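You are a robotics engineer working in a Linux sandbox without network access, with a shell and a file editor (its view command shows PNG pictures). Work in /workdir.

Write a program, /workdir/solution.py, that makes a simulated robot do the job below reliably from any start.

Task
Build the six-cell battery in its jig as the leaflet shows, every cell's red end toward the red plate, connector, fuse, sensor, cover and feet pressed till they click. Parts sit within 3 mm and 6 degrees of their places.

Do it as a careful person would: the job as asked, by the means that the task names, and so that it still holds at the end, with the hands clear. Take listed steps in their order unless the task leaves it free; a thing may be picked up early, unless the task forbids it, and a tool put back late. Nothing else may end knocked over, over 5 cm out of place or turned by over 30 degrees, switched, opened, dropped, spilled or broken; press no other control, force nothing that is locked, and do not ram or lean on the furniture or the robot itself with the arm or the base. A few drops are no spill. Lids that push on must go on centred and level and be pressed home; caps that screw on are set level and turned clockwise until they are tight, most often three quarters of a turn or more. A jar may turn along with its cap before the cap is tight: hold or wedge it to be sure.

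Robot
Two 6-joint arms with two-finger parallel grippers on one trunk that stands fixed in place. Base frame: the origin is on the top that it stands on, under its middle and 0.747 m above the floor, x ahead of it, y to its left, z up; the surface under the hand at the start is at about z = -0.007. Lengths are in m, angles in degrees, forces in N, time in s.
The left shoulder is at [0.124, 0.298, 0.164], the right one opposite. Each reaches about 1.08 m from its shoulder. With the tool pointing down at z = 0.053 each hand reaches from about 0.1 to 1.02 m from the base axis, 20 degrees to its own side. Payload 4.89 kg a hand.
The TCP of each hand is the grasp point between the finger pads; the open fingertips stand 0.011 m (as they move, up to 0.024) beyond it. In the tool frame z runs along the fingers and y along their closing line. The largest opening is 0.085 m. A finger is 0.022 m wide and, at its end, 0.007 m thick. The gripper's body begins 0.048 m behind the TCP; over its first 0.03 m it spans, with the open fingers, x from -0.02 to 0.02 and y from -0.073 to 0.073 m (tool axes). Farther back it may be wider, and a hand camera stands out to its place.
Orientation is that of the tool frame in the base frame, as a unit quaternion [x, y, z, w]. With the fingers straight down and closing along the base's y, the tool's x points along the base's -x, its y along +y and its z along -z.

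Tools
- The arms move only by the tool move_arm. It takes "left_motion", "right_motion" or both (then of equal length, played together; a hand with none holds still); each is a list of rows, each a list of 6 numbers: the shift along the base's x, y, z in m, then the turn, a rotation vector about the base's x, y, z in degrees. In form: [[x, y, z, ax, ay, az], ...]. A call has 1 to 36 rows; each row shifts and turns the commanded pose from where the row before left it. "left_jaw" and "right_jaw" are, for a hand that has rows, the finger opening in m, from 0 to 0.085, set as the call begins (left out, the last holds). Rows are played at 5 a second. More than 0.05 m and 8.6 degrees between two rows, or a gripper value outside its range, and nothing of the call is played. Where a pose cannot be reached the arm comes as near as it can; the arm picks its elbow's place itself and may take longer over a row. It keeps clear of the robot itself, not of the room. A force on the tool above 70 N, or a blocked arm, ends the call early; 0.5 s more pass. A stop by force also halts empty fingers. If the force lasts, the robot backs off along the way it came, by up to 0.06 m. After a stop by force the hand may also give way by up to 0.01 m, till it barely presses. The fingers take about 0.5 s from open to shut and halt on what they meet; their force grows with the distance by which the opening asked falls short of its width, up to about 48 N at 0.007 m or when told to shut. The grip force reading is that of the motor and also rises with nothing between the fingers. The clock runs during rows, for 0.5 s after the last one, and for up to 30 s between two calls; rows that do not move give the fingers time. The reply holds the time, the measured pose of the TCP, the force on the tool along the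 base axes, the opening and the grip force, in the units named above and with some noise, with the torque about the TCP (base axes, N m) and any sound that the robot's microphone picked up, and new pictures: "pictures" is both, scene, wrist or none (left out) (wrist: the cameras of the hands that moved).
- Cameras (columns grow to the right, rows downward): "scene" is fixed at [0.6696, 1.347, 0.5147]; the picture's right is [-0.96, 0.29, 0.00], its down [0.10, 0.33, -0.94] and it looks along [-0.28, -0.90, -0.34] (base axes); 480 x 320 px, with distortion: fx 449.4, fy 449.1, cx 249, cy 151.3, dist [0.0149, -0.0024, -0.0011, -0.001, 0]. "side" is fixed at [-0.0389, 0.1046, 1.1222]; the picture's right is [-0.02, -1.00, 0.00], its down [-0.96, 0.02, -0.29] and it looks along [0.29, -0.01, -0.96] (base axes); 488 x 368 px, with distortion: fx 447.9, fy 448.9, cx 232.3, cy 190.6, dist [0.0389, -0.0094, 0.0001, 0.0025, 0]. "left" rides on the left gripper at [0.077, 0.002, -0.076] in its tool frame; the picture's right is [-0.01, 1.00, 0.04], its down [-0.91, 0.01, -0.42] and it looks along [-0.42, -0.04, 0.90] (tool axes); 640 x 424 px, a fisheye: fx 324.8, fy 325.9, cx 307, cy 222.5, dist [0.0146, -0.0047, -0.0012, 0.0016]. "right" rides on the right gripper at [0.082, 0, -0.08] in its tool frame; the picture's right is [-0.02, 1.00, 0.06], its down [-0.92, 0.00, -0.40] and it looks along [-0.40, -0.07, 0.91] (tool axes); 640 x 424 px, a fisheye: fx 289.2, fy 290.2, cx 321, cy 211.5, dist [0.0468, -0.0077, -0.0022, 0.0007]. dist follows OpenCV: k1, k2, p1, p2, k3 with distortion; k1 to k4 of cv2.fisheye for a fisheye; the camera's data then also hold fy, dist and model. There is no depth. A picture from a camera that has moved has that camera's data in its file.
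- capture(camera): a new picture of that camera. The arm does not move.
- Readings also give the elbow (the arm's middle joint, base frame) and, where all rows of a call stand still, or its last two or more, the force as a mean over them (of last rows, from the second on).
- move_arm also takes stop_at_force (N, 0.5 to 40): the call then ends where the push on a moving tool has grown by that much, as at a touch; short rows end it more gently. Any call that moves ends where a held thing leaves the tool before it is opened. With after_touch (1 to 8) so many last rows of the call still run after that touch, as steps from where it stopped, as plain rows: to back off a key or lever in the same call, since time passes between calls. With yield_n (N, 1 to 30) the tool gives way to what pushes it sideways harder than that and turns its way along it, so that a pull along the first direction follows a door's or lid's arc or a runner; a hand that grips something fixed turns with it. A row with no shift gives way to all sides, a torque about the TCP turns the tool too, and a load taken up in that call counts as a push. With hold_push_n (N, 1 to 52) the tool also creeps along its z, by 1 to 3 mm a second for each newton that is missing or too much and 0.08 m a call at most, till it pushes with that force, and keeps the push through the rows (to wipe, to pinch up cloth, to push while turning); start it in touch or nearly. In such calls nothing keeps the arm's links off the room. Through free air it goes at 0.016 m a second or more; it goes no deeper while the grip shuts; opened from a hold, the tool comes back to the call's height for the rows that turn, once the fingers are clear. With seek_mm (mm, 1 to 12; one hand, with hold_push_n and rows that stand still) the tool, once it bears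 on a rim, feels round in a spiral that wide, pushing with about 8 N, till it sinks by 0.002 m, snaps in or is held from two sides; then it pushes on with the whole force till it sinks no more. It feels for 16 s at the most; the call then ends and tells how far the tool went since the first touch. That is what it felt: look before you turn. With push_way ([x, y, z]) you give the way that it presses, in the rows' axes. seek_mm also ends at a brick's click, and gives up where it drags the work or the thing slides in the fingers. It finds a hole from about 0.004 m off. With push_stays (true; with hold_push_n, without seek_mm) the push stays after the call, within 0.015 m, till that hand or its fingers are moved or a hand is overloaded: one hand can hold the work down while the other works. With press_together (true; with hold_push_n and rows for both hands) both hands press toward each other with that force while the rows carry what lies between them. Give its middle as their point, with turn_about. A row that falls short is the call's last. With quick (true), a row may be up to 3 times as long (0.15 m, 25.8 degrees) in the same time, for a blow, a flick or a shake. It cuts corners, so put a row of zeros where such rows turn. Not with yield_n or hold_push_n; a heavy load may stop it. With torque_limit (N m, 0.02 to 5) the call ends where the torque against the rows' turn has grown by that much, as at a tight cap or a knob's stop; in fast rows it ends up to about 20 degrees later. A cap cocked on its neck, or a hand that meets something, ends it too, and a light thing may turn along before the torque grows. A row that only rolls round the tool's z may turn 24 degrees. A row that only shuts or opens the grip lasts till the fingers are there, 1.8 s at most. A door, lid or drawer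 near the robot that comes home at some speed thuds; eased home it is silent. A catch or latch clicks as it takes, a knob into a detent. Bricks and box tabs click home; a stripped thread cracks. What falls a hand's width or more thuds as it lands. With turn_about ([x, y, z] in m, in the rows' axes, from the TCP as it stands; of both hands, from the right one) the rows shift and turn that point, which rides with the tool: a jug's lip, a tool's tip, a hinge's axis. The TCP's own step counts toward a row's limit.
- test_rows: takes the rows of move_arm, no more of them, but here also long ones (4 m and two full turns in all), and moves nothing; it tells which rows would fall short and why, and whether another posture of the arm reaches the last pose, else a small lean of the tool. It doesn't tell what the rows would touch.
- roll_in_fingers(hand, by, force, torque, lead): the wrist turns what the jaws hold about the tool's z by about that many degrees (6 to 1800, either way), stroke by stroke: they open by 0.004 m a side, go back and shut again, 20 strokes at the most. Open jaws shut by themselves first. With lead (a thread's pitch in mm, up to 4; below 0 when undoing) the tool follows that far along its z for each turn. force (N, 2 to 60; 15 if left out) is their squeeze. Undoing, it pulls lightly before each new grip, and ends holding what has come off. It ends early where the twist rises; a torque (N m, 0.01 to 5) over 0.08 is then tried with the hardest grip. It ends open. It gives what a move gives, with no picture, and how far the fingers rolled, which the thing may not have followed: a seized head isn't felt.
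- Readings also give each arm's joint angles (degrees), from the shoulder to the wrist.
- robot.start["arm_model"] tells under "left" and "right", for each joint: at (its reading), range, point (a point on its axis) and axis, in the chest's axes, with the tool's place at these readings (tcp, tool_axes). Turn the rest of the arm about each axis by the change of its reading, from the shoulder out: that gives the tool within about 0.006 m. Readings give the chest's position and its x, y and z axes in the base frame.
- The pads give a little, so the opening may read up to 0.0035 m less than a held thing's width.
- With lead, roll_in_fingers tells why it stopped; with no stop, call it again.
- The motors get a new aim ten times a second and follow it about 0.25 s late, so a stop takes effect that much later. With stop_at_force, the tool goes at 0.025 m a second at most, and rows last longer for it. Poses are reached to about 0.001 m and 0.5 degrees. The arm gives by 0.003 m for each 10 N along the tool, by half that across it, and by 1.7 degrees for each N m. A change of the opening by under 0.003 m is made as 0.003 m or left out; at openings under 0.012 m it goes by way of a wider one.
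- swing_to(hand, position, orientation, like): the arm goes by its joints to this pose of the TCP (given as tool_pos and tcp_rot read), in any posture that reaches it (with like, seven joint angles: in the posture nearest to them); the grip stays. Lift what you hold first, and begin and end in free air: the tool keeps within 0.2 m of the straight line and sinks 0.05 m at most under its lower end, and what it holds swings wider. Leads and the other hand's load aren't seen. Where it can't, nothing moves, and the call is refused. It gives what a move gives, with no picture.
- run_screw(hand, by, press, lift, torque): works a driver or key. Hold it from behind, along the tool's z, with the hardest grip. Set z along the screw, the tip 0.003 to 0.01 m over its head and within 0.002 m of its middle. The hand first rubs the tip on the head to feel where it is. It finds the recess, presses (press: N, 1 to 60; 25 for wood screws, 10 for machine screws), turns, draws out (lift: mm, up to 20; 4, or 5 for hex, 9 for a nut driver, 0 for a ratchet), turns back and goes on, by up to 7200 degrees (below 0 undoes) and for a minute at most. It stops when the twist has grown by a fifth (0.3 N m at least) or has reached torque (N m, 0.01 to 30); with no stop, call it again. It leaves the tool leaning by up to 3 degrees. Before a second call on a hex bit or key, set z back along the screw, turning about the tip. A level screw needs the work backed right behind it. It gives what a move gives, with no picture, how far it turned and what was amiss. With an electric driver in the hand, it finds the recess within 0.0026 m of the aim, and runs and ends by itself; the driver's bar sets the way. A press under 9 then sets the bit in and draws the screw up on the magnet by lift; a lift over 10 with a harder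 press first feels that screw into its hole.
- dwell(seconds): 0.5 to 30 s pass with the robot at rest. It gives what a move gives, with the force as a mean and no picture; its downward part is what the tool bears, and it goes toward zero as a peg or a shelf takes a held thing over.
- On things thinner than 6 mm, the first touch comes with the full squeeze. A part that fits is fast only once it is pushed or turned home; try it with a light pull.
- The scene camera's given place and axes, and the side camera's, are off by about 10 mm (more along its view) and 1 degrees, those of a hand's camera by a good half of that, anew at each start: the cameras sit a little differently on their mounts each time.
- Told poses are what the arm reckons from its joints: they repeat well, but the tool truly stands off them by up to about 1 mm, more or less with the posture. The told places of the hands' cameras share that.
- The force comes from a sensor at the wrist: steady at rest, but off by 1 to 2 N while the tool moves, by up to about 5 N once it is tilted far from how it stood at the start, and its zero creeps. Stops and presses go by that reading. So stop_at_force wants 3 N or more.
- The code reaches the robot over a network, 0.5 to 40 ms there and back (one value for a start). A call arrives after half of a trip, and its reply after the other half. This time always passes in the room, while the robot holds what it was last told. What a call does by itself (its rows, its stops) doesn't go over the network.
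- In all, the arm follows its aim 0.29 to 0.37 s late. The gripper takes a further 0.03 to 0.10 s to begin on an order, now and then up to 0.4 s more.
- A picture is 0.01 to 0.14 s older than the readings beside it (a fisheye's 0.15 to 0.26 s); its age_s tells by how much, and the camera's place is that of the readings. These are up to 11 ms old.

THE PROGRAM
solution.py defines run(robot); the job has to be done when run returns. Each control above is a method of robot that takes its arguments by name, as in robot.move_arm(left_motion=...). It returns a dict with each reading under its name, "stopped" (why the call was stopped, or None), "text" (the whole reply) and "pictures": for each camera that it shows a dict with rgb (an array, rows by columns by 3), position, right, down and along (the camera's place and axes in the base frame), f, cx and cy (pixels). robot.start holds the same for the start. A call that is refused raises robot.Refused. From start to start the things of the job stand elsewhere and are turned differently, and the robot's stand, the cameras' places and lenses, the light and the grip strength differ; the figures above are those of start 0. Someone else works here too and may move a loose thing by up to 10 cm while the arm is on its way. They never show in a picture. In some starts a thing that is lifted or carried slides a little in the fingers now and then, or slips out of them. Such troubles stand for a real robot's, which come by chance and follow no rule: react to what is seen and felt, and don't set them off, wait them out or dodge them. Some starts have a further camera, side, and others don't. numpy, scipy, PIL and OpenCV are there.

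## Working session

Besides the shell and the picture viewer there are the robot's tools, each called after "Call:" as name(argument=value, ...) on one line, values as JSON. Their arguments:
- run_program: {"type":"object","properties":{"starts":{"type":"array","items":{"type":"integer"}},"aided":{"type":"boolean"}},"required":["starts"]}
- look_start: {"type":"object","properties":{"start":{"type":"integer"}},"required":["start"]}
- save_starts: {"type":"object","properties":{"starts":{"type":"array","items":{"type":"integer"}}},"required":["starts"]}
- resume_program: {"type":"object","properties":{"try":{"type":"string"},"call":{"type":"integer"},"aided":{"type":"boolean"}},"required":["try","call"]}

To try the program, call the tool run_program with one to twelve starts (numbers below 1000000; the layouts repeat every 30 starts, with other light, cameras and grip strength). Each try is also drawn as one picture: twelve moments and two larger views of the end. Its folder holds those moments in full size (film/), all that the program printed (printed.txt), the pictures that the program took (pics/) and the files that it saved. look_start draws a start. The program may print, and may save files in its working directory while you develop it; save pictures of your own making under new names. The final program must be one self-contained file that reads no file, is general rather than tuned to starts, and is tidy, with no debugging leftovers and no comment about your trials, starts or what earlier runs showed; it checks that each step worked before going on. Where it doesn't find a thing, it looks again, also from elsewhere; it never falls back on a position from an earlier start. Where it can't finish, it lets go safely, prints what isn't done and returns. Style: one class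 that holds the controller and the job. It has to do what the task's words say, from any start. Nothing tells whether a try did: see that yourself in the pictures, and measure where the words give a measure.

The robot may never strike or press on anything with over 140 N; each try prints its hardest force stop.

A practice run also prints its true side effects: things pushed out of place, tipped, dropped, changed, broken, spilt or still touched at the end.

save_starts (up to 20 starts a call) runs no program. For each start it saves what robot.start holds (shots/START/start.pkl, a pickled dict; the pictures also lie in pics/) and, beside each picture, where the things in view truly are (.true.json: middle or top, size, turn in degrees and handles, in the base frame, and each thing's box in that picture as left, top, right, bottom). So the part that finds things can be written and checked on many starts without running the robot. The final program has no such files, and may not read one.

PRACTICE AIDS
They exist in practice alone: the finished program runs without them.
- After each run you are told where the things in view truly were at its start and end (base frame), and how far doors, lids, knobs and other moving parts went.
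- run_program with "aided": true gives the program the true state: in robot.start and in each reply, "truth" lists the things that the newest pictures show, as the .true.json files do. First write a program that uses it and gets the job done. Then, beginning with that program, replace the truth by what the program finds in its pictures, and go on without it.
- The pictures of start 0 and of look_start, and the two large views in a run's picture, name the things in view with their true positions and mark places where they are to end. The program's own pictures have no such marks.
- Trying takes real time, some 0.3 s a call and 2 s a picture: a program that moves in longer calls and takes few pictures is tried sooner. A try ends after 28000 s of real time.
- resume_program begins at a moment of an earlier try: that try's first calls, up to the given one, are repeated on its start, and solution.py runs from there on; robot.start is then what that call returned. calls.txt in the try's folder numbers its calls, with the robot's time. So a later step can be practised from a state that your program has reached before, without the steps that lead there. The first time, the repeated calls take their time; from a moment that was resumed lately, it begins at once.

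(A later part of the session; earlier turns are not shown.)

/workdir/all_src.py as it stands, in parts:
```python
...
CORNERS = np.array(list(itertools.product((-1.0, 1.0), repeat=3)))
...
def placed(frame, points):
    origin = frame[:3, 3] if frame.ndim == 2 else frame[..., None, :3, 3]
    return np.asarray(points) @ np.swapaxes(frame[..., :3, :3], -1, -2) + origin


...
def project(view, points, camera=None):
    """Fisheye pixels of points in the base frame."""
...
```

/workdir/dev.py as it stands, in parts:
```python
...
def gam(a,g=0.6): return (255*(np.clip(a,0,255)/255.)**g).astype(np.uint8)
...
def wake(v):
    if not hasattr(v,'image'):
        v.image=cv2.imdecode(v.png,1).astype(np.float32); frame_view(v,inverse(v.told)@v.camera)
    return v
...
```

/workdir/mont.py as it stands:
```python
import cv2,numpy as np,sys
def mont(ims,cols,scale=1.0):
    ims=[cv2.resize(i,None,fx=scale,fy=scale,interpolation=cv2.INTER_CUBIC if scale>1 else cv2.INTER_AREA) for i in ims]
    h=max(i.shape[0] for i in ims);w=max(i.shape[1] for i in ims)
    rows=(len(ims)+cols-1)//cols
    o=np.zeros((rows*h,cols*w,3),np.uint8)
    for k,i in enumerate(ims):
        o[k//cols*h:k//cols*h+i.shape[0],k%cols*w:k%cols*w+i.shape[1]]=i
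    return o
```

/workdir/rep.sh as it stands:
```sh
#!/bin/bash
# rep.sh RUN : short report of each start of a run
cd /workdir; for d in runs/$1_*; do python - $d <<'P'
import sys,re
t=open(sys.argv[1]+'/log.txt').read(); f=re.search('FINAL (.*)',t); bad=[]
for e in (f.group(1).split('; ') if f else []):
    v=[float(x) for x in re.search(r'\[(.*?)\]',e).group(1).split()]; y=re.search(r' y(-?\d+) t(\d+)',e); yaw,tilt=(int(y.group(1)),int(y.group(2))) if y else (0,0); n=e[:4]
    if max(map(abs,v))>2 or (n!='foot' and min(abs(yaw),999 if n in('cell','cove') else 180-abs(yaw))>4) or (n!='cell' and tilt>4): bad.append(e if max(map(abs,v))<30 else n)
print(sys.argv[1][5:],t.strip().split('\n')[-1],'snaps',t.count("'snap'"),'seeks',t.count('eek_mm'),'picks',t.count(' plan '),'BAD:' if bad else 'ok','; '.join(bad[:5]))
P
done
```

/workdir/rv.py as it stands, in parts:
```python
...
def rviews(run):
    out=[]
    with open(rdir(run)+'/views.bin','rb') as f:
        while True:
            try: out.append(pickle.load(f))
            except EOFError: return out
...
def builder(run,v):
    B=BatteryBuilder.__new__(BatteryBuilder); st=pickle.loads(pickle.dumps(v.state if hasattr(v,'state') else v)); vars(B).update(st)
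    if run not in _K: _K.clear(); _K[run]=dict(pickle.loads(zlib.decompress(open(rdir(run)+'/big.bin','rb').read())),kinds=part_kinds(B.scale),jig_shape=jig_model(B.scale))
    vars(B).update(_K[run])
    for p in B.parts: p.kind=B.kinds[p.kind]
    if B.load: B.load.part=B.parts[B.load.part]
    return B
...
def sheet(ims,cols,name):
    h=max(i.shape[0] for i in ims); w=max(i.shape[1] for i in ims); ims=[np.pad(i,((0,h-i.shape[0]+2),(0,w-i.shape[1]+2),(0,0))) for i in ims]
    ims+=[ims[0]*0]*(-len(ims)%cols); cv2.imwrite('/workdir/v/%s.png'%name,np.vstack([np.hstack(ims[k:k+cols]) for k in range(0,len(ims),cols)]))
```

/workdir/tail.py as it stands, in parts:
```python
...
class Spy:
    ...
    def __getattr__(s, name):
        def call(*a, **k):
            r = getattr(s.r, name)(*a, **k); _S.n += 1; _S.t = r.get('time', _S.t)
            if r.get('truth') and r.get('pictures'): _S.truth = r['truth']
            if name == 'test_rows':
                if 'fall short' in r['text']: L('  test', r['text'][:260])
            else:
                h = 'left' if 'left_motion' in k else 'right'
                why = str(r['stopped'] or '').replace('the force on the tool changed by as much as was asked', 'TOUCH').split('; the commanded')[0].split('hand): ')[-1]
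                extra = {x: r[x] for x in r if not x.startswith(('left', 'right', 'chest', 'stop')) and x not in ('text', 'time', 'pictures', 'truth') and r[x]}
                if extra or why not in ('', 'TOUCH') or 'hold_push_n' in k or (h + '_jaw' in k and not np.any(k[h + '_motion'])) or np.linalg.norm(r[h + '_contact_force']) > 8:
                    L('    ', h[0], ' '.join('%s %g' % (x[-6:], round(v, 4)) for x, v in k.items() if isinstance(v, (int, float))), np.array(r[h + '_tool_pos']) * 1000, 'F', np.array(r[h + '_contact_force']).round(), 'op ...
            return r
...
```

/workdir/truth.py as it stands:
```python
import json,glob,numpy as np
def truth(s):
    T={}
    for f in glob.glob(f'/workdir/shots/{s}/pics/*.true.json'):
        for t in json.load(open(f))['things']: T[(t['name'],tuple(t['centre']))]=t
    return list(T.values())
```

```bash
cd /workdir && ./rep.sh 015 2>&1 | cut -c1-250; dmesg 2>/dev/null | tail -3; grep -n "== board" runs/015_start36/log.txt | head -1; sed -i "s/x not in ('text', 'time', 'pictures', 'truth')/x not in ('text', 'time', 'pictures', 'truth', 'head pan, tilt')/" tail.py; grep -v "head pan" runs/015_start36/log.txt | awk '/== board/{f=1} f' | head -150 | cut -c1-190
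```

```text
015_start32 600 837s done wall 931 cpu 127 snaps 1 seeks 2 picks 31 BAD: fuse; cell; cell; cell; cell
015_start33 1038 1283s done wall 1373 cpu 135 snaps 0 seeks 2 picks 16 BAD: conne [-0.2 0.5 0.7] y-180 t180; fuse; sens; cell; cell
015_start34 867 1290s done wall 1309 cpu 198 snaps 0 seeks 3 picks 18 BAD: shel; conn; conn; fuse; sens
015_start35 904 1211s done wall 1309 cpu 116 snaps 6 seeks 10 picks 25 ok 
015_start36 2082 2596s done wall 2987 cpu 208 snaps 3 seeks 22 picks 36 BAD: minu; link; link [-0.5 -0.1 0.5] y0 t6; cell [-6.3 1.3 0.7] y0 t22; cell [-0.2 -4.2 9.7] y11 t23
015_start42 56 81s  l ft_jaw 0.085 [275.1 -93.5 117.8] F [-0 1 -0] open 85.3/0 {'head pan, tilt': [-3.7, 65.0]} snaps 0 seeks 0 picks 0 ok 
015_start43  snaps 0 seeks 0 picks 0 ok 
015_start44 731 1132s done wall 1266 cpu 256 snaps 0 seeks 0 picks 10 BAD: link; link; plus; boar; conn
015_start47 56 81s  l ft_jaw 0.085 [337.6 -110.1 115.8] F [-1 0 -2] open 85.3/0 {'head pan, tilt': [-16.7, 68.1]} snaps 0 seeks 0 picks 0 ok 
015_start48 956 1428s done wall 1408 cpu 221 snaps 3 seeks 3 picks 28 BAD: cell; cell; cell; cell; cell
015_start49  snaps 0 seeks 0 picks 0 ok 
015_start51 601 883s done wall 1007 cpu 123 snaps 2 seeks 4 picks 14 BAD: sens; cell; cell; cell; cell
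68:251 353s == board [449.3 -245.6 2.2] wall 525
251 353s == board [449.3 -245.6 2.2] wall 525
259 371s  examined up [-0 1 -0.2] est-true [-0.8 0.1 0.2] yaw -0 tilt 100
259 371s  plan right seat None w 79/85 tilt 5>5 tip [-0 0.3 2] [468.6 94.8 2.2]
263 381s  confirmed [0.4 1.1 0 -0 -0 -0.1] est-true [-0.4 1.2 0.2] yaw -1 tilt 100
267 385s  lower None err [0.3 0 -0.2]
268 386s  r ht_jaw 0.0711 [450.2 -246.2 15.3] F [-1 -0 1] open 71.2/0 
268 386s !! board: the fingers didn't close on the board
269 387s  r ht_jaw 0.0772 [450.2 -246.2 15.3] F [-0 0 -0] open 77.2/0 
271 388s == board [449.6 -245.8 2.2] wall 549
279 401s stock board [495 -266] 0.37 MISSING []
279 401s !! board: the board wasn't where it had been seen
280 403s  r ht_jaw 0.085 [370.1 -246.5 183.5] F [-1 0 -1] open 85.2/0 
282 404s == board [495.4 -266.8 2.2] wall 563
286 412s  examined up [0 1 -0.2] est-true [-0.9 0.3 0.2] yaw -0 tilt 100
286 412s  plan left seat 0 w 18/30 tilt 0>55 tip [29.7 -2.3 0.4] [472.2 -87.5 84.2]
290 421s  confirmed [-0.3 -1 -0 0 -0 0.2] est-true [-1.2 -0.7 0.2] yaw 0 tilt 100
294 425s  lower -1.2 err [0.1 0.1 -1.2]
297 427s  l ft_jaw 0.0098 [499.9 -239.2 23.5] F [-0 -1 0] open 17.9/28 
301 431s  load [-0.4 0.3 0.6 0.1 -0.4 0.5] sup 0.4 est-true [-0.3 -0.6 0.6] yaw -1 tilt 43
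306 438s  r ht_jaw 0 [473.1 -112.8 106.5] F [2 -0 2] open 4.0/34 
307 439s  l ft_jaw 0.0318 [471.8 -53 97.1] F [0 0 2] open 31.6/0 
316 452s  load [-6.5 0.2 -0.3 0.1 0.4 0.4] sup 0.54 est-true [1.1 -4.9 -0.5] yaw 4 tilt 2
316 452s  jig [0.1 0.3 0.1 -0.1 0 -0.2] shell [0.6 -0.1 -0.1]
320 456s  lower 9.6 err [0.4 0.5 9.6]
321 469s  r push_n 8 eek_mm 2.5 [360.2 125.7 47.7] F [-0 -0 1] open 3.6/35 it sank and bears again, or is held from two sides {'the right tool went since the first touch': [-0.0023, -0.0061,
326 472s  load [2 -0 0.1 -0 -0.1 -0.1] sup 0.51 est-true [1.5 -2.8 -2.3] yaw 5 tilt 5
326 472s  jig [0.2 0.4 0.3 -0.1 -0 -0.2] shell [0 0.2 0.1]
330 476s  lower 9.8 err [0.1 0.2 9.8]
331 483s  r push_n 8 eek_mm 2.5 [361.1 127.9 47.5] F [-0 -0 1] open 3.6/34 it sank and bears again, or is held from two sides {'the right tool went since the first touch': [-0.0001, -0.0025,
334 485s  r ht_jaw 0.007 [361.3 127.9 47.4] F [-0 -0 -0] open 6.0/0 
340 491s  lower -1.0 err [0.1 -0.1 -1]
342 492s == connector [246.7 -223.3 9.1] wall 646
348 507s  examined up [0 1 -0] est-true [0.3 1.4 0.1] yaw 1 tilt 90
348 507s  plan left seat None w 28/40 tilt 0>0 tip [0 -0.1 -0] [468.7 145.2 3.1]
352 517s  confirmed [-0 -0.8 0 0 -0 -0.1] est-true [0.3 0.7 0.1] yaw 0 tilt 90
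356 521s  lower None err [0.3 -0.5 -2.1]
359 524s  l ft_jaw 0.0197 [248.9 -223.3 32.5] F [-1 -0 -0] open 27.6/38 
363 528s  load [0.8 0 0.2 -0 0.9 0] sup 0.69 est-true [0.1 0.9 1.3] yaw -0 tilt 90
365 532s  lower 1.8 err [0.5 -0.3 1.8]
366 534s  l ft_jaw 0.0317 [469.5 144.8 28] F [-1 -1 0] open 32.0/0 
368 535s == connector [468.7 145.2 3.1] wall 682
372 543s  examined up [-0 1 0] est-true [0 -0.1 0.1] yaw -0 tilt 90
372 543s  plan left seat None w 28/40 tilt 45>45 tip [-0 5 -0.6] [468.7 145.2 9.6]
374 550s  confirmed [-0 0.4 0 0 0 0.5] est-true [0 0.2 0.1] yaw 0 tilt 90
378 554s  lower -1.9 err [-0 -0.2 -1.9]
381 557s  l ft_jaw 0.0197 [469.7 128.2 23.9] F [-1 1 -0] open 27.6/38 
385 562s  load [-0.4 -0 0.1 -0 -4.1 0] sup 0.83 est-true [-0.5 -0.5 -0.1] yaw 0 tilt 0
387 567s  lower -0.2 err [0.3 -0.4 -0.2]
388 568s  l ft_jaw 0.0317 [469.5 165.1 26.6] F [0 -0 0] open 31.6/0 
390 569s == connector [468.7 145.2 9.6] wall 713
394 578s  examined up [0 -0 1] est-true [-1 -0.1 0.6] yaw -1 tilt 0
394 578s  plan left seat 0 w 8/20 tilt 0>0 tip [0 0 3.4] [345 46.1 22.1]
396 582s  confirmed [0 -0.3 0 -0 0 0.1] est-true [-0.9 -0.4 0.6] yaw -0 tilt 0
400 586s  lower None err [0.6 0.1 0.1]
401 588s  l ft_jaw 0 [470.2 145.9 37.2] F [-0 -0 0] open 8.1/38 
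408 594s  load [8.2 0.2 0.2 0 0.2 0.1] sup 0.59 est-true [0.8 7.7 -0.5] yaw -0 tilt 2
408 594s  jig [0 -0.1 0.2 0 -0 -0] shell [-0.4 0.3 0.1]
412 598s  lower 5.3 err [0.8 -0.6 5.3]
413 615s  l push_n 22 eek_mm 2.5 [344.3 39.1 58.6] F [-3 0 9] open 7.5/40 {'the left tool went since the first touch': [0.0003, 0.0015, -0.0002]}
416 618s  l ft_jaw 0.0118 [344.2 38.9 57.6] F [-1 -0 0] open 11.6/0 
422 621s  lower 9.1 err [0.4 -0.1 9.1]
426 624s  l [345.8 46.2 65.2] F [-3 -0 16] open 0.0/28 
428 625s  l [345.7 46.3 65.1] F [-2 1 21] open 0.0/29 
430 626s  l [345.7 46.1 64.9] F [-3 2 26] open 0.0/29 
432 628s  l [345.7 46.1 64.9] F [-4 3 32] open 0.0/29 
434 629s  l [345.7 46.2 64.8] F [-5 4 37] open 0.0/29 
436 630s  l [345.7 46.2 64.7] F [-6 5 40] open 0.0/29 
438 632s  l [345.8 46.2 64.7] F [-7 6 45] open 0.0/29 
440 633s  l [345.8 46.2 64.6] F [-8 7 50] open 0.0/28 
442 634s  l [345.9 46.2 64.5] F [-10 8 56] open 0.0/28 
444 636s  l [345.9 46.2 64.5] F [-10 8 58] open 0.0/29 
446 637s  l [345.9 46.1 64.4] F [-11 9 64] open 0.0/29 
454 646s stock conne [345 46] 0.66 MISSING []
454 646s !! connector: the connector isn't home in its seat
455 649s  l ft_jaw 0.085 [326.5 69.4 219.9] F [-1 -1 -0] open 85.2/0 
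457 650s == connector [345.7 47 33.4] wall 827
461 657s  examined up [-0 -0 1] est-true [-0.5 -0.7 2.6] yaw -0 tilt 24
461 657s  plan left seat 0 w 8/20 tilt 0>0 tip [0 0 3.4] [344.6 46.2 22.1]
463 660s  confirmed [-0.1 -1.2 -0 -0 -0 0.4] est-true [-0.6 -1.8 2.6] yaw 0 tilt 24
467 664s  lower None err [-0 -0 0.1]
468 666s  l ft_jaw 0 [344.9 42.3 57.1] F [-1 -0 0] open 7.5/39 
475 670s  load [-0.5 0 0 0 0.7 0] sup 0.79 est-true [-1.4 -1.1 3] yaw -0 tilt 24
475 670s  jig [-0.2 -0.2 0.5 0 0 0] shell [-0.4 0.3 0.1]
479 674s  lower 6.7 err [0.4 0 6.7]
480 692s  l push_n 22 eek_mm 2.5 [346.7 43.1 56.6] F [1 11 9] open 8.1/39 {'the left tool went since the first touch': [0.0011, -0.002, -0.0003]}
485 694s  load [-1.5 0.1 -0 -0 1 0] sup 0.77 est-true [-0.8 -1.3 2.1] yaw -0 tilt 17
485 694s  jig [-0.2 -0.1 -0.1 0.1 -0 0.1] shell [-0.6 0.4 -0]
489 699s  lower 7.7 err [0.9 -0.1 7.7]
490 716s  l push_n 22 eek_mm 2.5 [345.7 44 57.1] F [-4 -4 8] open 8.1/39 {'the left tool went since the first touch': [0.0004, 0.0004, 0.0001]}
495 719s  load [-0.8 0 -0 -0 -0.7 0] sup 0.8 est-true [-0.7 -1.2 0.9] yaw 0 tilt 10
495 719s  jig [-0.2 -0.1 0 0 0 0.1] shell [-0 0.6 -0]
499 723s  lower 7.7 err [0.4 -0.5 7.7]
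500 732s  l push_n 22 eek_mm 2.5 [346.2 41.6 55.2] F [-1 0 2] open 8.1/39 it sank and bears again, or is held from two sides {'the left tool went since the first touch': [0.0011, -0.0018, -0
502 733s !! connector: the connector didn't go into its seat
506 735s  load [-0.3 0 0 -0 -0.2 -0] sup 0.78 est-true [-0.5 -0.9 1] yaw -0 tilt 10
508 738s  lower 2.2 err [0 0.4 2.2]
509 739s  l ft_jaw 0.0118 [344.3 39.4 59.2] F [-1 -1 0] open 11.6/0 
511 741s == connector [344.4 42.2 29.6] wall 952
515 750s  examined up [0.2 0 1] est-true [0.3 -0.9 -0.4] yaw -1 tilt 10
515 750s  plan left seat 0 w 8/20 tilt 10>0 tip [0 0 3.4] [344.9 46.5 22.1]
517 754s  confirmed [-0 0.1 -0 0 0 0.8] est-true [0.3 -0.8 -0.4] yaw 0 tilt 10
521 758s  lower None err [-0.2 -0 0.4]
522 759s  l ft_jaw 0 [345.3 48 58] F [-2 -0 0] open 8.1/39 
529 763s  load [0 -0.1 -0.1 0 -1 -0.1] sup 0.63 est-true [-0.1 -0.4 -0.2] yaw -0 tilt 4
529 763s  jig [-0.1 0.4 -0.6 -0 -0 0] shell [-0.1 0.7 -0.1]
533 768s  lower 6.7 err [-0.4 -0.9 6.7]
534 774s  l push_n 22 eek_mm 2.5 [346.5 44.5 50.1] F [-1 -1 1] open 8.1/39 it sank and bears again, or is held from two sides {'the left tool went since the first touch': [0.0014, -0.0009, -
537 776s  l ft_jaw 0.0118 [346.8 44.5 50.1] F [-0 -0 0] open 11.6/0 
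543 781s  lower 1.3 err [-0.1 -0.1 1.3]
545 783s  l [345.3 47.1 56.8] F [-3 1 8] open 0.0/29 
547 784s  l [345.4 47.1 56.6] F [-4 2 13] open 0.0/29 
549 785s == fuse [255.8 -290.3 15.4] wall 1000
554 793s  test left hand would fall short: row 17, 18, 19 (row 17: the arm would meet the other arm; short by 0.001 m and 5.0 degrees; no clear posture reaches the last pose from here; it do
558 802s  examined up [-0 1 0] est-true [-0.1 0.8 0.1] yaw 0 tilt 90
558 802s  plan left seat None w 16/28 tilt 45>45 tip [-0 5.8 0.2] [459.1 147.1 7.9]
562 814s  confirmed [0 -1.5 0 0 -0 0.6] est-true [-0.1 -0.8 0.1] yaw 1 tilt 90
566 818s  lower None err [-0.3 -0.2 0.5]
567 819s  l ft_jaw 0.0078 [239.9 -287.8 32.4] F [0 0 2] open 16.0/24 
571 825s  load [-0.6 -0 0.1 -0 -3.9 0] sup 0.76 est-true [-1 -0.3 -0.6] yaw -0 tilt 1
573 830s  lower -0.1 err [-0 0.5 -0.1]
574 831s  l ft_jaw 0.0198 [459.6 170.6 26.2] F [0 -0 -0] open 20.0/0 
576 832s == fuse [459.1 147.1 7.9] wall 1031
580 840s  examined up [-0 0 1] est-true [-0.6 -0.8 -0.1] yaw 0 tilt 0
580 840s  plan left seat 0 w 8/20 tilt 0>0 tip [4 0 -0.4] [339 17.6 20.3]
582 845s  confirmed [-0.3 0.1 0 0 0 -0.7] est-true [-0.9 -0.7 -0.1] yaw -0 tilt 0
586 849s  lower None err [-0.1 0.4 0.3]
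587 850s  l ft_jaw 0 [463.5 148.8 31.8] F [-1 -0 -0] open 8.1/39 
594 857s  load [0.2 0 0 0 0.2 0] sup 0.85 est-true [-1 0.1 -0.2] yaw -0 tilt 0
594 857s  jig [0 -0.4 0.4 0 0 0] shell [0.2 0.5 -0]
598 861s  lower 7.5 err [-0 -0.2 7.5]
599 870s  l push_n 22 eek_mm 2.5 [340.2 12.1 49.5] F [-1 0 2] open 7.5/39 it sank and bears again, or is held from two sides {'the left tool went since the first touch': [0.0009, -0.0013, -0
602 872s  l ft_jaw 0.0118 [340.5 11.9 49.4] F [-1 -0 0] open 11.6/0 
608 876s  lower 5.4 err [0.2 -0.1 5.4]
612 879s  l [340.6 17 57.9] F [-1 3 15] open 0.0/29 
614 880s  l [340.8 17 57.7] F [-2 4 20] open 0.0/29 
616 882s  l [341.3 16.7 57.3] F [-3 5 28] open 0.0/29 
618 883s  l [341.5 16.7 57.1] F [-5 6 33] open 0.0/29 
620 884s  l [341.6 16.7 57] F [-6 7 36] open 0.0/29 
622 886s  l [341.7 16.6 56.9] F [-6 8 41] open 0.0/28 
624 887s  l [341.6 16.7 56.6] F [-5 9 46] open 0.0/29 
626 888s  l [341.7 16.7 56.5] F [-5 10 48] open 0.0/29 
628 889s  l [341.7 16.7 56.4] F [-6 11 53] open 0.0/29 
630 891s  l [341.7 16.7 56.3] F [-8 12 59] open 0.0/29 
632 892s  l [341.7 16.7 56.2] F [-8 13 62] open 0.0/29 
640 902s stock fuse [340 15] 0.51 MISSING []
640 902s !! fuse: the fuse isn't home in its seat
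641 904s  l ft_jaw 0.085 [322 40.5 218.6] F [-1 -1 -0] open 85.2/0 
643 905s == fuse [340.2 15.6 27.9] wall 1107
647 914s  examined up [0 0.1 1] est-true [-0.6 -0.2 0.5] yaw 180 tilt 5
649 920s  jig [-0 -0.7 0.2 0.1 0 0.1] shell [0.4 0.1 0.1]
```

```bash
cd /workdir && awk '/^649 /{f=1} f' runs/015_start36/log.txt | grep -v "^[0-9]* [0-9]*s  . \[.*[0-9] $" | grep -v "_jaw\|confirmed" | head -120 | cut -c1-170
```

```text
649 920s  jig [-0 -0.7 0.2 0.1 0 0.1] shell [0.4 0.1 0.1]
653 924s  lower 5.4 err [-0.2 0.3 5.4]
685 947s stock fuse [340 15] 0.50 MISSING []
685 947s !! fuse: the fuse isn't home in its seat
688 951s == fuse [340.3 15.6 27.9] wall 1155
692 959s  examined up [-1 -0 -0] est-true [-0.4 -0.7 1.6] yaw -127 tilt 5
692 959s  plan left seat None w 8/20 tilt 46>45 tip [-3.3 0 0.5] [459.1 147.1 7.9]
700 973s  lower None err [-0 -0 -0.2]
703 975s  l [333.9 -31.4 92.2] F [-1 1 -0] open 8.1/39 {'heard': 'thud'}
705 980s  load [1.7 -0 0 -0 0.8 -0] sup 0.75 est-true [-1.7 -0 1.8] yaw -0 tilt 70
707 984s  lower 3.1 err [-0.2 0.2 3.1]
710 986s == fuse [459.1 147.1 7.9] wall 1183
714 995s  examined up [-1 0 0] est-true [-0.3 -0.7 0.1] yaw -164 tilt 90
714 995s  plan left seat None w 8/20 tilt 45>45 tip [-0.8 0 0.8] [459.1 147.1 7.9]
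720 1010s  lower -1.0 err [-0.4 -0.3 -1]
727 1019s  load [-0.4 -0 0.1 -0 -0.8 -0] sup 0.78 est-true [-0.2 -0.3 0.1] yaw 180 tilt 0
729 1024s  lower -0.5 err [-0.3 0.7 -0.5]
732 1026s == fuse [459.1 147.1 7.9] wall 1209
736 1035s  examined up [-0 0 1] est-true [-0.9 -0.5 -0.1] yaw -1 tilt 0
736 1035s  plan left seat 0 w 8/20 tilt 0>0 tip [4 0 -0.4] [339.6 17 20.3]
742 1048s  lower None err [0.4 0.4 0.6]
750 1056s  load [-0.2 -0 -0 0 0.2 -0] sup 0.84 est-true [-0.2 -0.2 0.2] yaw -0 tilt 0
750 1056s  jig [0.4 -0.3 0.4 -0 -0 -0] shell [0.1 0.1 -0]
754 1060s  lower 7.4 err [0.1 -0.2 7.4]
755 1068s  l push_n 22 eek_mm 2.5 [338.7 15.2 52] F [-1 -0 3] open 7.5/38 it sank and bears again, or is held from two sides {'the left tool went since the first touch': 
760 1071s  load [0.1 -0 -0 0 -0.2 -0] sup 0.81 est-true [-0.7 -0.1 0.3] yaw -0 tilt 0
760 1071s  jig [0.2 -0.2 0.4 -0 -0 0] shell [-0.3 0.1 0]
764 1075s  lower 7.6 err [0.8 -0.4 7.6]
765 1082s  l push_n 22 eek_mm 2.5 [338.7 15.1 52.1] F [-1 -1 3] open 7.5/39 it sank and bears again, or is held from two sides {'the left tool went since the first touch'
770 1084s  load [-0 0 0 -0 -0.2 0] sup 0.79 est-true [-0.5 0.3 -0.2] yaw -0 tilt 0
770 1084s  jig [0.4 0 0.4 0 -0 -0] shell [-0.4 0.1 0]
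774 1089s  lower 7.4 err [0.3 -0.8 7.4]
775 1096s  l push_n 22 eek_mm 2.5 [338.4 14.8 52] F [0 -1 3] open 7.5/39 it sank and bears again, or is held from two sides {'the left tool went since the first touch': [
777 1096s !! fuse: the fuse didn't go into its seat
781 1101s  load [-0.2 -0 -0 0 -0.1 -0] sup 0.9 est-true [-0.7 -0.3 -0.4] yaw 0 tilt 0
783 1105s  lower -0.0 err [-0.2 -0.1 -0]
786 1107s == fuse [458.7 147.4 7.9] wall 1288
794 1127s  examined up [0 0 1] est-true [-0 -0.7 -0.1] yaw -179 tilt 0
794 1127s  plan left seat 0 w 8/20 tilt 0>0 tip [4 0 -0.4] [338.8 17 20.3]
802 1139s  lower None err [-0.4 0.2 0.4]
810 1146s  load [0.4 -0 -0 0 -0.1 -0] sup 0.85 est-true [-0.2 -0.4 0.1] yaw 180 tilt 0
810 1146s  jig [0.4 0.1 0.3 0 -0 0] shell [-0.4 0.2 0]
814 1151s  lower 7.2 err [0.7 -0.2 7.2]
815 1160s  l push_n 22 eek_mm 2.5 [338 11.6 51.6] F [-1 1 3] open 7.5/39 it sank and bears again, or is held from two sides {'the left tool went since the first touch': [
820 1163s  load [0 0 0 -0 -0.1 0] sup 0.8 est-true [-0.7 0.1 0.1] yaw 180 tilt 0
820 1163s  jig [0.2 -0.4 0.2 0 -0 0] shell [-0.5 0.1 0.1]
824 1167s  lower 7.2 err [0.2 0 7.2]
825 1174s  l push_n 22 eek_mm 2.5 [340 14.1 52.3] F [-2 -1 2] open 7.5/39 it sank and bears again, or is held from two sides {'the left tool went since the first touch': 
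830 1177s  load [-0 0 0 -0 0.1 0] sup 0.92 est-true [-0.3 0.1 -0.4] yaw 180 tilt 0
830 1177s  jig [0.2 0.1 0.3 0 0 -0] shell [0.1 -0 0.1]
834 1181s  lower 7.2 err [0.5 -0.1 7.2]
835 1187s  l push_n 22 eek_mm 2.5 [338.6 11.5 51.4] F [-1 0 3] open 7.5/39 it sank and bears again, or is held from two sides {'the left tool went since the first touch':
837 1188s !! fuse: the fuse didn't go into its seat
841 1193s  load [0.1 -0 -0 0 -0.2 -0] sup 0.9 est-true [-1.1 0.6 -0.1] yaw 180 tilt 0
843 1197s  lower -0.1 err [0.2 -0.5 -0.1]
846 1200s == fuse [458.1 147.5 7.9] wall 1368
850 1208s  examined up [0 0 1] est-true [-0.1 -0 -0.1] yaw -180 tilt 0
850 1208s  plan left seat 0 w 8/20 tilt 0>0 tip [4 0 -0.4] [339.3 16.9 20.3]
856 1217s  lower None err [-0.4 0.4 0.4]
864 1225s  load [0.5 -0 0 0 -0.2 -0] sup 0.83 est-true [-0.2 0.2 0.2] yaw 180 tilt 0
864 1225s  jig [0.4 -0.3 0.4 -0 -0 0] shell [-0.3 0 0.1]
868 1229s  lower 7.6 err [0.6 -0 7.6]
869 1236s  l push_n 22 eek_mm 2.5 [338.3 14.1 51.9] F [-1 -1 3] open 7.5/39 it sank and bears again, or is held from two sides {'the left tool went since the first touch'
874 1239s  load [-0.2 -0 0 0 1.5 -0] sup 0.81 est-true [-0.2 -0.3 0.2] yaw 180 tilt 0
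874 1239s  jig [0.1 0.1 0.4 0 -0 -0] shell [-0.5 0 0.1]
878 1243s  lower 7.2 err [0.9 -0.2 7.2]
879 1251s  l push_n 22 eek_mm 2.5 [340.1 14.6 52.3] F [-2 0 3] open 7.5/39 it sank and bears again, or is held from two sides {'the left tool went since the first touch':
884 1254s  load [0.1 -0 0 0 -1.4 -0] sup 0.78 est-true [-0.3 0.6 0.2] yaw 180 tilt 1
884 1254s  jig [0.3 -0 0.1 0 0 -0] shell [0 -0.1 0]
888 1258s  lower 7.9 err [0.3 -0.5 7.9]
889 1264s  l push_n 22 eek_mm 2.5 [339.3 14.7 52.5] F [-2 -1 3] open 7.5/39 it sank and bears again, or is held from two sides {'the left tool went since the first touch'
891 1265s !! fuse: the fuse didn't go into its seat
895 1270s  load [0 0 0 0 -0.2 0] sup 0.9 est-true [-0.8 -0.2 -0.2] yaw -180 tilt 0
897 1274s  lower 0.0 err [0.3 0.3 0]
900 1276s == fuse [458.6 146.9 7.9] wall 1446
904 1284s  examined up [0 0 1] est-true [-0.9 -0.7 -0.1] yaw 180 tilt 0
904 1284s  plan left seat 0 w 8/20 tilt 0>0 tip [4 0 -0.4] [339.2 16.8 20.3]
910 1293s  lower None err [-0.4 -0.1 0.1]
918 1301s  load [0.2 -0 0 0 -0.2 -0] sup 0.83 est-true [-0.3 -0.2 0.4] yaw 180 tilt 0
918 1301s  jig [0.4 0.1 0.4 0 -0 -0] shell [-0.2 -0 0.1]
922 1305s  lower 6.8 err [0.2 -0.4 6.8]
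923 1312s  l push_n 22 eek_mm 2.5 [338.1 14.2 51.8] F [-2 0 3] open 7.5/39 it sank and bears again, or is held from two sides {'the left tool went since the first touch':
928 1314s  load [-0 -0 0 0 0.2 -0] sup 0.88 est-true [0.1 -0.3 0.3] yaw 180 tilt 1
928 1314s  jig [0.3 0 0.3 -0 -0 0] shell [-0.5 0.1 0.1]
932 1319s  lower 6.8 err [0.4 -0.1 6.8]
933 1327s  l push_n 22 eek_mm 2.5 [338.3 12.1 49.7] F [-1 0 -0] open 7.5/39 it sank and bears again, or is held from two sides {'the left tool went since the first touch'
942 1334s  lower 5.7 err [0.1 -0.3 5.7]
958 1344s  l [340.9 16.7 52.7] F [-1 -0 1] open 0.0/31 the force on the tool passed its limit at 84 N (the readings are from after the stop) {'heard': 'snap'}
960 1346s == sensor [156.2 39.8 3.1] wall 1515
964 1354s  examined up [-0 1 -0] est-true [-0.1 -0.2 0.1] yaw -0 tilt 90
964 1354s  plan left seat None w 12/24 tilt 0>0 tip [0 -2.1 -0] [459.1 147.1 3.1]
970 1366s  lower -1.8 err [0.2 -0.5 -1.8]
977 1372s  load [-0 -0 0.1 -0 0.6 -0] sup 0.53 est-true [-0.6 0.6 0.3] yaw -0 tilt 90
979 1377s  lower 0.4 err [0.4 -0 0.4]
982 1379s == sensor [459.1 147.1 3.1] wall 1541
986 1387s  examined up [-0 1 -0] est-true [-0.5 -0.2 0.1] yaw -0 tilt 90
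986 1387s  plan left seat None w 12/24 tilt 45>45 tip [-0 5.8 0.2] [459.1 147.1 7.9]
992 1398s  lower None err [0.4 -0.1 -0.1]
997 1405s  load [0.2 -0 0.1 -0 -3 0] sup 0.63 est-true [-0.7 -0 0.2] yaw -0 tilt 1
999 1409s  lower 0.1 err [-0 -0.2 0.1]
1002 1412s == sensor [459.1 147.1 7.9] wall 1564
1006 1420s  examined up [0 0 1] est-true [-0.2 0.3 -0.1] yaw 179 tilt 0
1006 1420s  plan left seat 0 w 8/20 tilt 0>0 tip [0 0 0.6] [334.5 -4.3 20.3]
1012 1433s  lower None err [-0.3 0.2 -0.2]
1020 1440s  load [-0.5 0 -0 0 2.3 -0] sup 0.82 est-true [0.1 0.3 0.5] yaw 180 tilt 0
1020 1440s  jig [0.4 -0.6 0.2 0 0 -0] shell [-0.1 -0.1 0.1]
1024 1444s  lower None err [-0.1 -0.2 0.6]
1033 1452s  l _force 4.5 [336 -4.9 53.1] F [-1 0 0] open 0.0/29 TOUCH {'heard': 'snap'}
1033 1452s  lower 0.1 err [0.1 0 0.1]
1035 1453s == cell [275.7 -88.2 11.6] wall 1595
1035 1453s  plan left seat 0 w 64/76 tilt 10>0 tip [-0 1 3.6] [346.3 135.4 20.9]
1041 1464s  lower None err [0.2 0.3 -0.3]
1051 1478s  load [0.3 -0.2 0.3 -0.1 0.2 -0] sup 0.7 est-true [-0 -0.6 -0.7] yaw 0 tilt 25
1051 1478s  jig [0.5 -0.2 0.5 0 -0 0.1] shell [0.2 -0.2 0]
1055 1482s  lower None err [0 0.3 0.1]
1064 1490s  lower -0.9 err [0.3 -0.3 -0.9]
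1066 1491s == cell [163.4 -133.6 14.2] wall 1626
1066 1491s  plan left seat 1 w 64/76 tilt 0>0 tip [0 0 2.5] [332.9 66.3 20.9]
1074 1500s  lower None err [-0.2 0.1 -0.3]
1075 1502s !! cell: the fingers didn't close on the cell
```

```bash
cd /workdir && awk '/^942 /{f=1} /^960 /{f=0} f' runs/015_start36/log.txt | cut -c1-110;  awk '/^1066 /{f=1} f' runs/015_start36/log.txt | grep -v "^[0-9]* [0-9]*s  . \[.*[0-9] $" | head -75 | cut -c1-170
```

```text
942 1334s  lower 5.7 err [0.1 -0.3 5.7]
944 1335s  l [339.9 16.7 58.6] F [-2 1 8] open 0.0/28 
946 1336s  l [340.3 16.8 58.3] F [-0 3 15] open 0.0/29 
948 1338s  l [341 17 57.8] F [-1 5 20] open 0.0/29 
950 1339s  l [341.3 16.7 57.4] F [-1 6 27] open 0.0/29 
952 1340s  l [341.5 16.7 57.1] F [-2 7 30] open 0.0/29 
954 1341s  l [342 16.7 56.7] F [-2 8 35] open 0.0/29 
956 1343s  l [342.2 16.7 56.6] F [-4 9 38] open 0.0/29 
958 1344s  l [340.9 16.7 52.7] F [-1 -0 1] open 0.0/31 the force on the tool passed its limit at 84 N (the rea
1066 1491s == cell [163.4 -133.6 14.2] wall 1626
1066 1491s  plan left seat 1 w 64/76 tilt 0>0 tip [0 0 2.5] [332.9 66.3 20.9]
1070 1496s  confirmed [1.5 1.2 0 -0 -0 -2] est-true [-1.1 1.5 3.2] yaw -3 tilt 130
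1074 1500s  lower None err [-0.2 0.1 -0.3]
1075 1502s  l ft_jaw 0.0561 [165.6 -132.9 36.6] F [-1 -1 6] open 56.8/2 
1075 1502s !! cell: the fingers didn't close on the cell
1076 1504s  l ft_jaw 0.0628 [165.5 -133 36.6] F [-1 1 -0] open 63.2/0 
1078 1505s == cell [164.9 -132.5 14.2] wall 1635
1092 1521s stock cell [137 -165] 0.71 MISSING []
1092 1521s !! cell: the cell wasn't where it had been seen
1093 1523s  l ft_jaw 0.085 [167.4 -84.5 208.2] F [-1 0 -1] open 85.2/0 
1095 1524s == cell [435.3 -6 8.2] wall 1649
1099 1532s  examined up [0 -0 1] est-true [-0.4 -0.1 0.2] yaw -0 tilt 0
1099 1532s  plan right seat 1 w 64/76 tilt 0>0 tip [0 0 2.5] [332.9 66.3 20.9]
1103 1540s  confirmed [-0 0.3 0 -0 -0 -0.4] est-true [-0.4 0.2 0.2] yaw -1 tilt 0
1107 1544s  lower None err [-0.7 -0.5 -0.1]
1108 1546s  r ht_jaw 0.0561 [434.3 -6.3 28.4] F [1 -0 1] open 64.4/39 
1115 1553s  load [-0 -0.1 0.5 -0 0.1 0] sup 0.85 est-true [0.8 0.4 -0.5] yaw -0 tilt 1
1115 1553s  jig [0.8 -0.5 0.3 0 0.1 -0.1] shell [0.4 -0.3 0]
1119 1558s  lower None err [0.6 0.4 0.8]
1122 1560s  r ht_jaw 0.0681 [333.9 65.8 49] F [0 0 1] open 68.4/0 
1128 1565s  lower 5.6 err [0.3 0 5.6]
1146 1578s stock cell [335 66] 0.61 MISSING []
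1146 1578s !! cell: the cell isn't home in its seat
1147 1580s  r ht_jaw 0.085 [259.1 39.2 202.1] F [-1 0 -1] open 85.2/0 
1149 1581s == cell [335.3 66.2 26.5] wall 1705
1153 1590s  examined up [-0 -0 1] est-true [0.3 0.4 -0.2] yaw -0 tilt 9
1153 1590s  plan right seat 1 w 64/76 tilt 3>0 tip [0 -6 4.8] [333 66.2 20.9]
1155 1596s  confirmed [-0.1 0.1 0 0 -0 0.1] est-true [0.2 0.6 -0.2] yaw -0 tilt 9
1159 1601s  lower None err [0.1 -0 -7.2]
1162 1604s  r ht_jaw 0.0561 [330.5 66.6 50] F [1 0 0] open 64.4/38 
1169 1608s  load [0.7 -0.1 0.5 0.1 -0.1 -0.1] sup 0.83 est-true [0.6 -0.1 -0.3] yaw -0 tilt 7
1169 1608s  jig [0.6 -0 0.4 -0 0.1 -0.1] shell [-0.1 -0.1 -0]
1173 1613s  lower None err [0.9 0.2 3.1]
1176 1616s  r ht_jaw 0.0681 [326.7 67.8 52.1] F [-0 0 0] open 68.4/0 
1182 1620s  lower 5.2 err [0.8 0.4 5.2]
1200 1634s stock cell [335 67] 0.62 MISSING []
1200 1634s !! cell: the cell isn't home in its seat
1201 1636s  r ht_jaw 0.085 [258.2 38.7 202.7] F [-1 1 -1] open 85.2/0 
1203 1636s == cell [335.8 67.2 26] wall 1766
1207 1645s  examined up [-0 -0 1] est-true [-1.1 -2.1 -0.5] yaw -1 tilt 24
1207 1645s  plan right seat 1 w 64/76 tilt 0>0 tip [0 0 4.8] [332.6 66.4 20.9]
1209 1651s  confirmed [1.1 2.3 0 0 -0 2.2] est-true [0 0.2 -0.5] yaw 1 tilt 24
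1213 1656s  lower -2.9 err [0.5 0.8 -2.9]
1216 1658s  r ht_jaw 0.0561 [336.5 67.2 50.9] F [0 -1 3] open 56.4/0 
1216 1658s !! cell: the fingers didn't close on the cell
1217 1659s  r ht_jaw 0.0624 [336.6 67.1 49.7] F [1 0 0] open 62.4/0 
1219 1660s == cell [337 67.2 28.5] wall 1790
1223 1668s  examined up [-0.1 -0.1 1] est-true [-0.2 -0.2 0.3] yaw -0 tilt 25
1223 1668s !! cell: there is no way to take the cell
1224 1669s  r ht_jaw 0.085 [348 78.7 102.2] F [-0 0 0] open 85.2/0 
1226 1670s == cell [336.8 65.8 26.3] wall 1799
1230 1675s  examined up [-0.1 -0.1 1] est-true [-0 0.2 0.6] yaw -1 tilt 25
1230 1675s !! cell: there is no way to take the cell
1231 1677s  r ht_jaw 0.085 [360.6 14.5 76.5] F [2 0 -0] open 85.2/0 
1233 1678s == cell [337 66.2 26.6] wall 1806
1237 1685s  examined up [0 0 1] est-true [-0.3 -0.1 0.5] yaw 2 tilt 25
1237 1685s  plan left seat 1 w 64/76 tilt 0>0 tip [0 -4 4.8] [332.6 66.4 20.9]
1241 1695s  confirmed [-0.7 -0.6 0 0 -0 -0.1] est-true [-1.1 -0.8 0.5] yaw 2 tilt 25
1245 1700s  lower -4.6 err [0.2 -0.1 -4.6]
1248 1702s  l ft_jaw 0.0561 [333.1 67.1 49.6] F [-0 4 3] open 57.2/3 
1248 1702s !! cell: the fingers didn't close on the cell
1249 1704s  l ft_jaw 0.0632 [333.1 67.5 50] F [-1 1 -1] open 63.6/0 
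1251 1705s == cell [335.9 65.2 27] wall 1830
1255 1713s  examined up [-0 -0 1] est-true [-1.3 -0.4 1.5] yaw -3 tilt 15
1255 1713s  plan right seat 1 w 64/76 tilt 0>0 tip [0 -2 4.8] [332.6 66.4 20.9]
1259 1719s  confirmed [0.2 -0 0 0 -0 -1.9] est-true [-1.2 -0.4 1.5] yaw -5 tilt 15
1263 1724s  lower None err [0.6 -0.1 -6]
1266 1727s  r ht_jaw 0.0561 [333.6 67 50.4] F [2 5 1] open 57.2/3 
1266 1727s !! cell: the fingers didn't close on the cell
1267 1729s  r ht_jaw 0.0632 [334.1 67.5 50.8] F [0 -0 -1] open 63.6/0 
1269 1730s == cell [334.8 64.6 26.5] wall 1853
1273 1737s  examined up [-0.2 -0 1] est-true [-0.4 0.4 1.1] yaw 1 tilt 14
1275 1746s  jig [0.1 -0.1 0.1 -0 0.1 0] shell [0.4 -0.3 -0]
1279 1749s  lower 4.0 err [0.5 0.2 4]
```

```bash
cd /workdir && cat dev.py | head -60; awk '/^1119 /{f=1} /^1147 /{f=0} f' runs/015_start36/log.txt | cut -c1-110
```

```text
import glob,pickle,sys,time,os
open('/workdir/all_src.py','w').write(''.join(open(f).read() for f in sorted(glob.glob('/workdir/src/*.py'))))
from all_src import *
from mont import mont
from truth import truth
np.set_printoptions(precision=2,suppress=True,linewidth=170)
def gam(a,g=0.6): return (255*(np.clip(a,0,255)/255.)**g).astype(np.uint8)
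def oldviews(run):
    CAL=np.load('cal0.npy'); out=[]
    for tag,h,r in pickle.load(open(f'runs/{run}/log.pkl','rb')):
        p=r['pictures'][h]; told=pose(p['position'],Rotation.from_matrix(np.stack([p['right'],p['down'],p['along']],1)).as_matrix())
        v=Record(hand=h,tag=tag,told=told,camera=told@nudged(pose(),CAL[0 if h=='right' else 1][11:]),image=p['rgb'].astype(np.float32),focal=np.array([p['f'],p['fy']]),centre=np.array([p['cx'],p['cy']]),distortion=p['dist'])
        v.lit=np.ones((424,640),np.float32); v.clear=v.lit.copy()
        if h+'_tool_pos' in r:
            v.tool=pose(r[h+'_tool_pos'],Rotation.from_quat(r[h+'_tcp_rot']).as_matrix()); v.opening=r[h+'_opening']
            for _,c in gripper_solids(v.opening): blank_out(v,placed(v.tool,c*MM))
        out.append(v)
    return out
def draw(v,items,size=400,g=.7,pad=12,masked=True,centre=None):
    P=np.vstack([project(v,placed(f,m.corners)) for m,f in (items if centre is None else [centre])]); lo,hi=P.min(0)-pad,P.max(0)+pad
    k=size/(hi-lo).max(); wh=np.maximum(((hi-lo)*k).astype(int),8)
    a=cv2.warpAffine(gam(v.image[:,:,::-1],g),np.array([[k,0,-lo[0]*k],[0,k,-lo[1]*k]]),(int(wh[0]),int(wh[1])),flags=cv2.INTER_CUBIC)
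    for m,f in items:
        mid,sp=edges_in_sight(v,v.camera,m,f)
        for p,q in zip((project(v,placed(f,mid-sp*.22))-lo)*k*16,(project(v,placed(f,mid+sp*.22))-lo)*k*16):
            cv2.line(a,tuple(map(int,p)),tuple(map(int,q)),(255,0,255),1,cv2.LINE_AA,4)
    return a
def grid(v,F,z,cx,cy,w,h,res,S=.9411,g=.6,plane='xy'):
    ax,ay={'xy':(0,1),'xz':(0,2),'yz':(1,2)}[plane]; az=3-ax-ay
    X,Y=np.meshgrid(cx+(np.arange(int(w/res))-(int(w/res)-1)/2)*res,cy-(np.arange(int(h/res))-(int(h/res)-1)/2)*res)
    P=np.zeros(X.shape+(3,)); P[...,ax]=X; P[...,ay]=Y; P[...,az]=z
    a=gam(sample(v.image,project(v,placed(F,P*S*MM)),cv2.INTER_CUBIC)[:,:,::-1],g).copy(); st=5 if res<.2 else 10
    for t in range(int(np.ceil((cx-w/2)/st))*st,int(cx+w/2),st):
        u=int(round((t-cx)/res+(a.shape[1]-1)/2)); cv2.line(a,(u,0),(u,8),(0,255,255))
        if t%(2*st)==0: cv2.putText(a,str(t),(u-10,20),0,.35,(0,255,255))
    for t in range(int(np.ceil((cy-h/2)/st))*st,int(cy+h/2),st):
        u=int(round(-(t-cy)/res+(a.shape[0]-1)/2)); cv2.line(a,(0,u),(8,u),(0,255,255)); cv2.putText(a,str(t),(10,u+4),0,.35,(0,255,255))
    return a
def fitdims(groups,make,d0,frames,wins=(4,3,2,2),sp=1.0,pspread=(5,5,5,5,5,5)):
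    """groups: list of view lists, each with its own pose; make(dims)->model. Dim slopes from rebuilt models."""
    d=np.array(d0,float); frames=list(frames)
    for w in wins:
        m=make(d); ms=[make(d+e*1e-4) for e in np.eye(len(d))]; A=[];R=[];W=[]
        for gi,(vs,F) in enumerate(zip(groups,frames)):
            for v in vs:
                mid,spn=edges_in_sight(v,v.camera,m,F); pl,st,off=measure_edges(v,v.camera,placed(F,mid),spn@F[:3,:3].T,w)
                f=lambda F,mid: dot(unit(placed(inverse(v.camera)@F,mid)),pl)*v.focal[0]
                r=f(F,mid); J=np.zeros((len(r),len(d)+6*len(frames)))
                for k,m2 in enumerate(ms):
                    D=np.linalg.norm(mid[:,None]-m2.middles,axis=2); J[:,k]=np.where(D.min(1)<1e-6,(f(F,m2.middles[D.argmin(1)])-r)/1e-4,0)
                for k in range(6): J[:,len(d)+6*gi+k]=(f(nudged(F,np.eye(6)[k]*.01),mid)-r)/.01
                A.append(J);R.append(r);W.append(st)
        A=np.vstack(A);R=np.concatenate(R);W=np.concatenate(W); x=np.zeros(A.shape[1]); pr=np.r_[np.ones(len(d))/np.array(sp)**2,np.tile(1/np.array(pspread,float)**2,len(frames))]
        for s in (1,.5,.25,.2):
            ww=W/(1+((R+A@x)/(s*w))**2); x=-np.linalg.solve(A.T@(A*ww[:,None])+np.diag(pr),A.T@(ww*R))
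        d+=x[:len(d)]; frames=[nudged(F,x[len(d)+6*i:][:6]) for i,F in enumerate(frames)]
    print('mad',1.48*np.median(np.abs((R+A@x)[W>.5])),'dims',d)
    return d,frames
SCALES=[.9411,1.0353,.964,.9341,1.0653,.9982,.9893,1.0653,1.046,1.0224,.9982,.9862,.9995,.924,1.0782,1.003,1.0617,1.0653,.9706,.9862,.9862,.9507,1.0782,.9965,.9965,1.0484,.9341,1.0417,.9965,1.0288]
def wake(v):
1119 1558s  lower None err [0.6 0.4 0.8]
1122 1560s  r ht_jaw 0.0681 [333.9 65.8 49] F [0 0 1] open 68.4/0 
1128 1565s  lower 5.6 err [0.3 0 5.6]
1132 1567s  r [334 66.5 59.2] F [0 0 12] open 0.0/28 
1134 1568s  r [334 66.7 58.9] F [-2 -1 19] open 0.0/28 
1136 1570s  r [334.3 67 58.7] F [-3 -2 26] open 0.0/28 
1138 1571s  r [334.5 67 58.5] F [-1 -2 28] open 0.0/29 
1140 1572s  r [334.5 67.1 58.3] F [-2 -4 33] open 0.0/29 
1146 1578s stock cell [335 66] 0.61 MISSING []
1146 1578s !! cell: the cell isn't home in its seat
```

```bash
cd /workdir && cat > vw.py <<'E'
"""vw.py run n1 n2 ... : crops round the shell (or -a whole pictures) of views with those call numbers"""
from rv import *
args=[a for a in sys.argv[2:] if not a.startswith('-')]
V=[v for v in rviews(sys.argv[1]) if any((int(a.split(':')[0])<=v.n<=int(a.split(':')[-1])) for a in args)]
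ims=[]
for v in V:
    B=builder(sys.argv[1],v); wake(v)
    if '-a' in sys.argv: a=gam(v.image[:,:,::-1],.7).copy()
    else:
        P=project(v,placed(B.jig,CORNERS*[.12,.04,.02]+[0,0,.02])); lo=np.clip(P.min(0),0,[640,424]).astype(int); hi=np.clip(P.max(0),0,[640,424]).astype(int)
        a=gam(v.image[lo[1]:hi[1],lo[0]:hi[0],::-1],.7); k=min(640/a.shape[1],480/a.shape[0]); a=cv2.resize(a,None,fx=k,fy=k,interpolation=cv2.INTER_CUBIC)
    cv2.putText(a,'%d %s'%(v.n,v.tag),(3,14),0,.5,(0,255,255)); ims.append(a)
sheet(ims,2 if len(ims)<5 else 3,'x')
E
python vw.py 015_start36 1115 1144:1153
```

```text
(no output)
```

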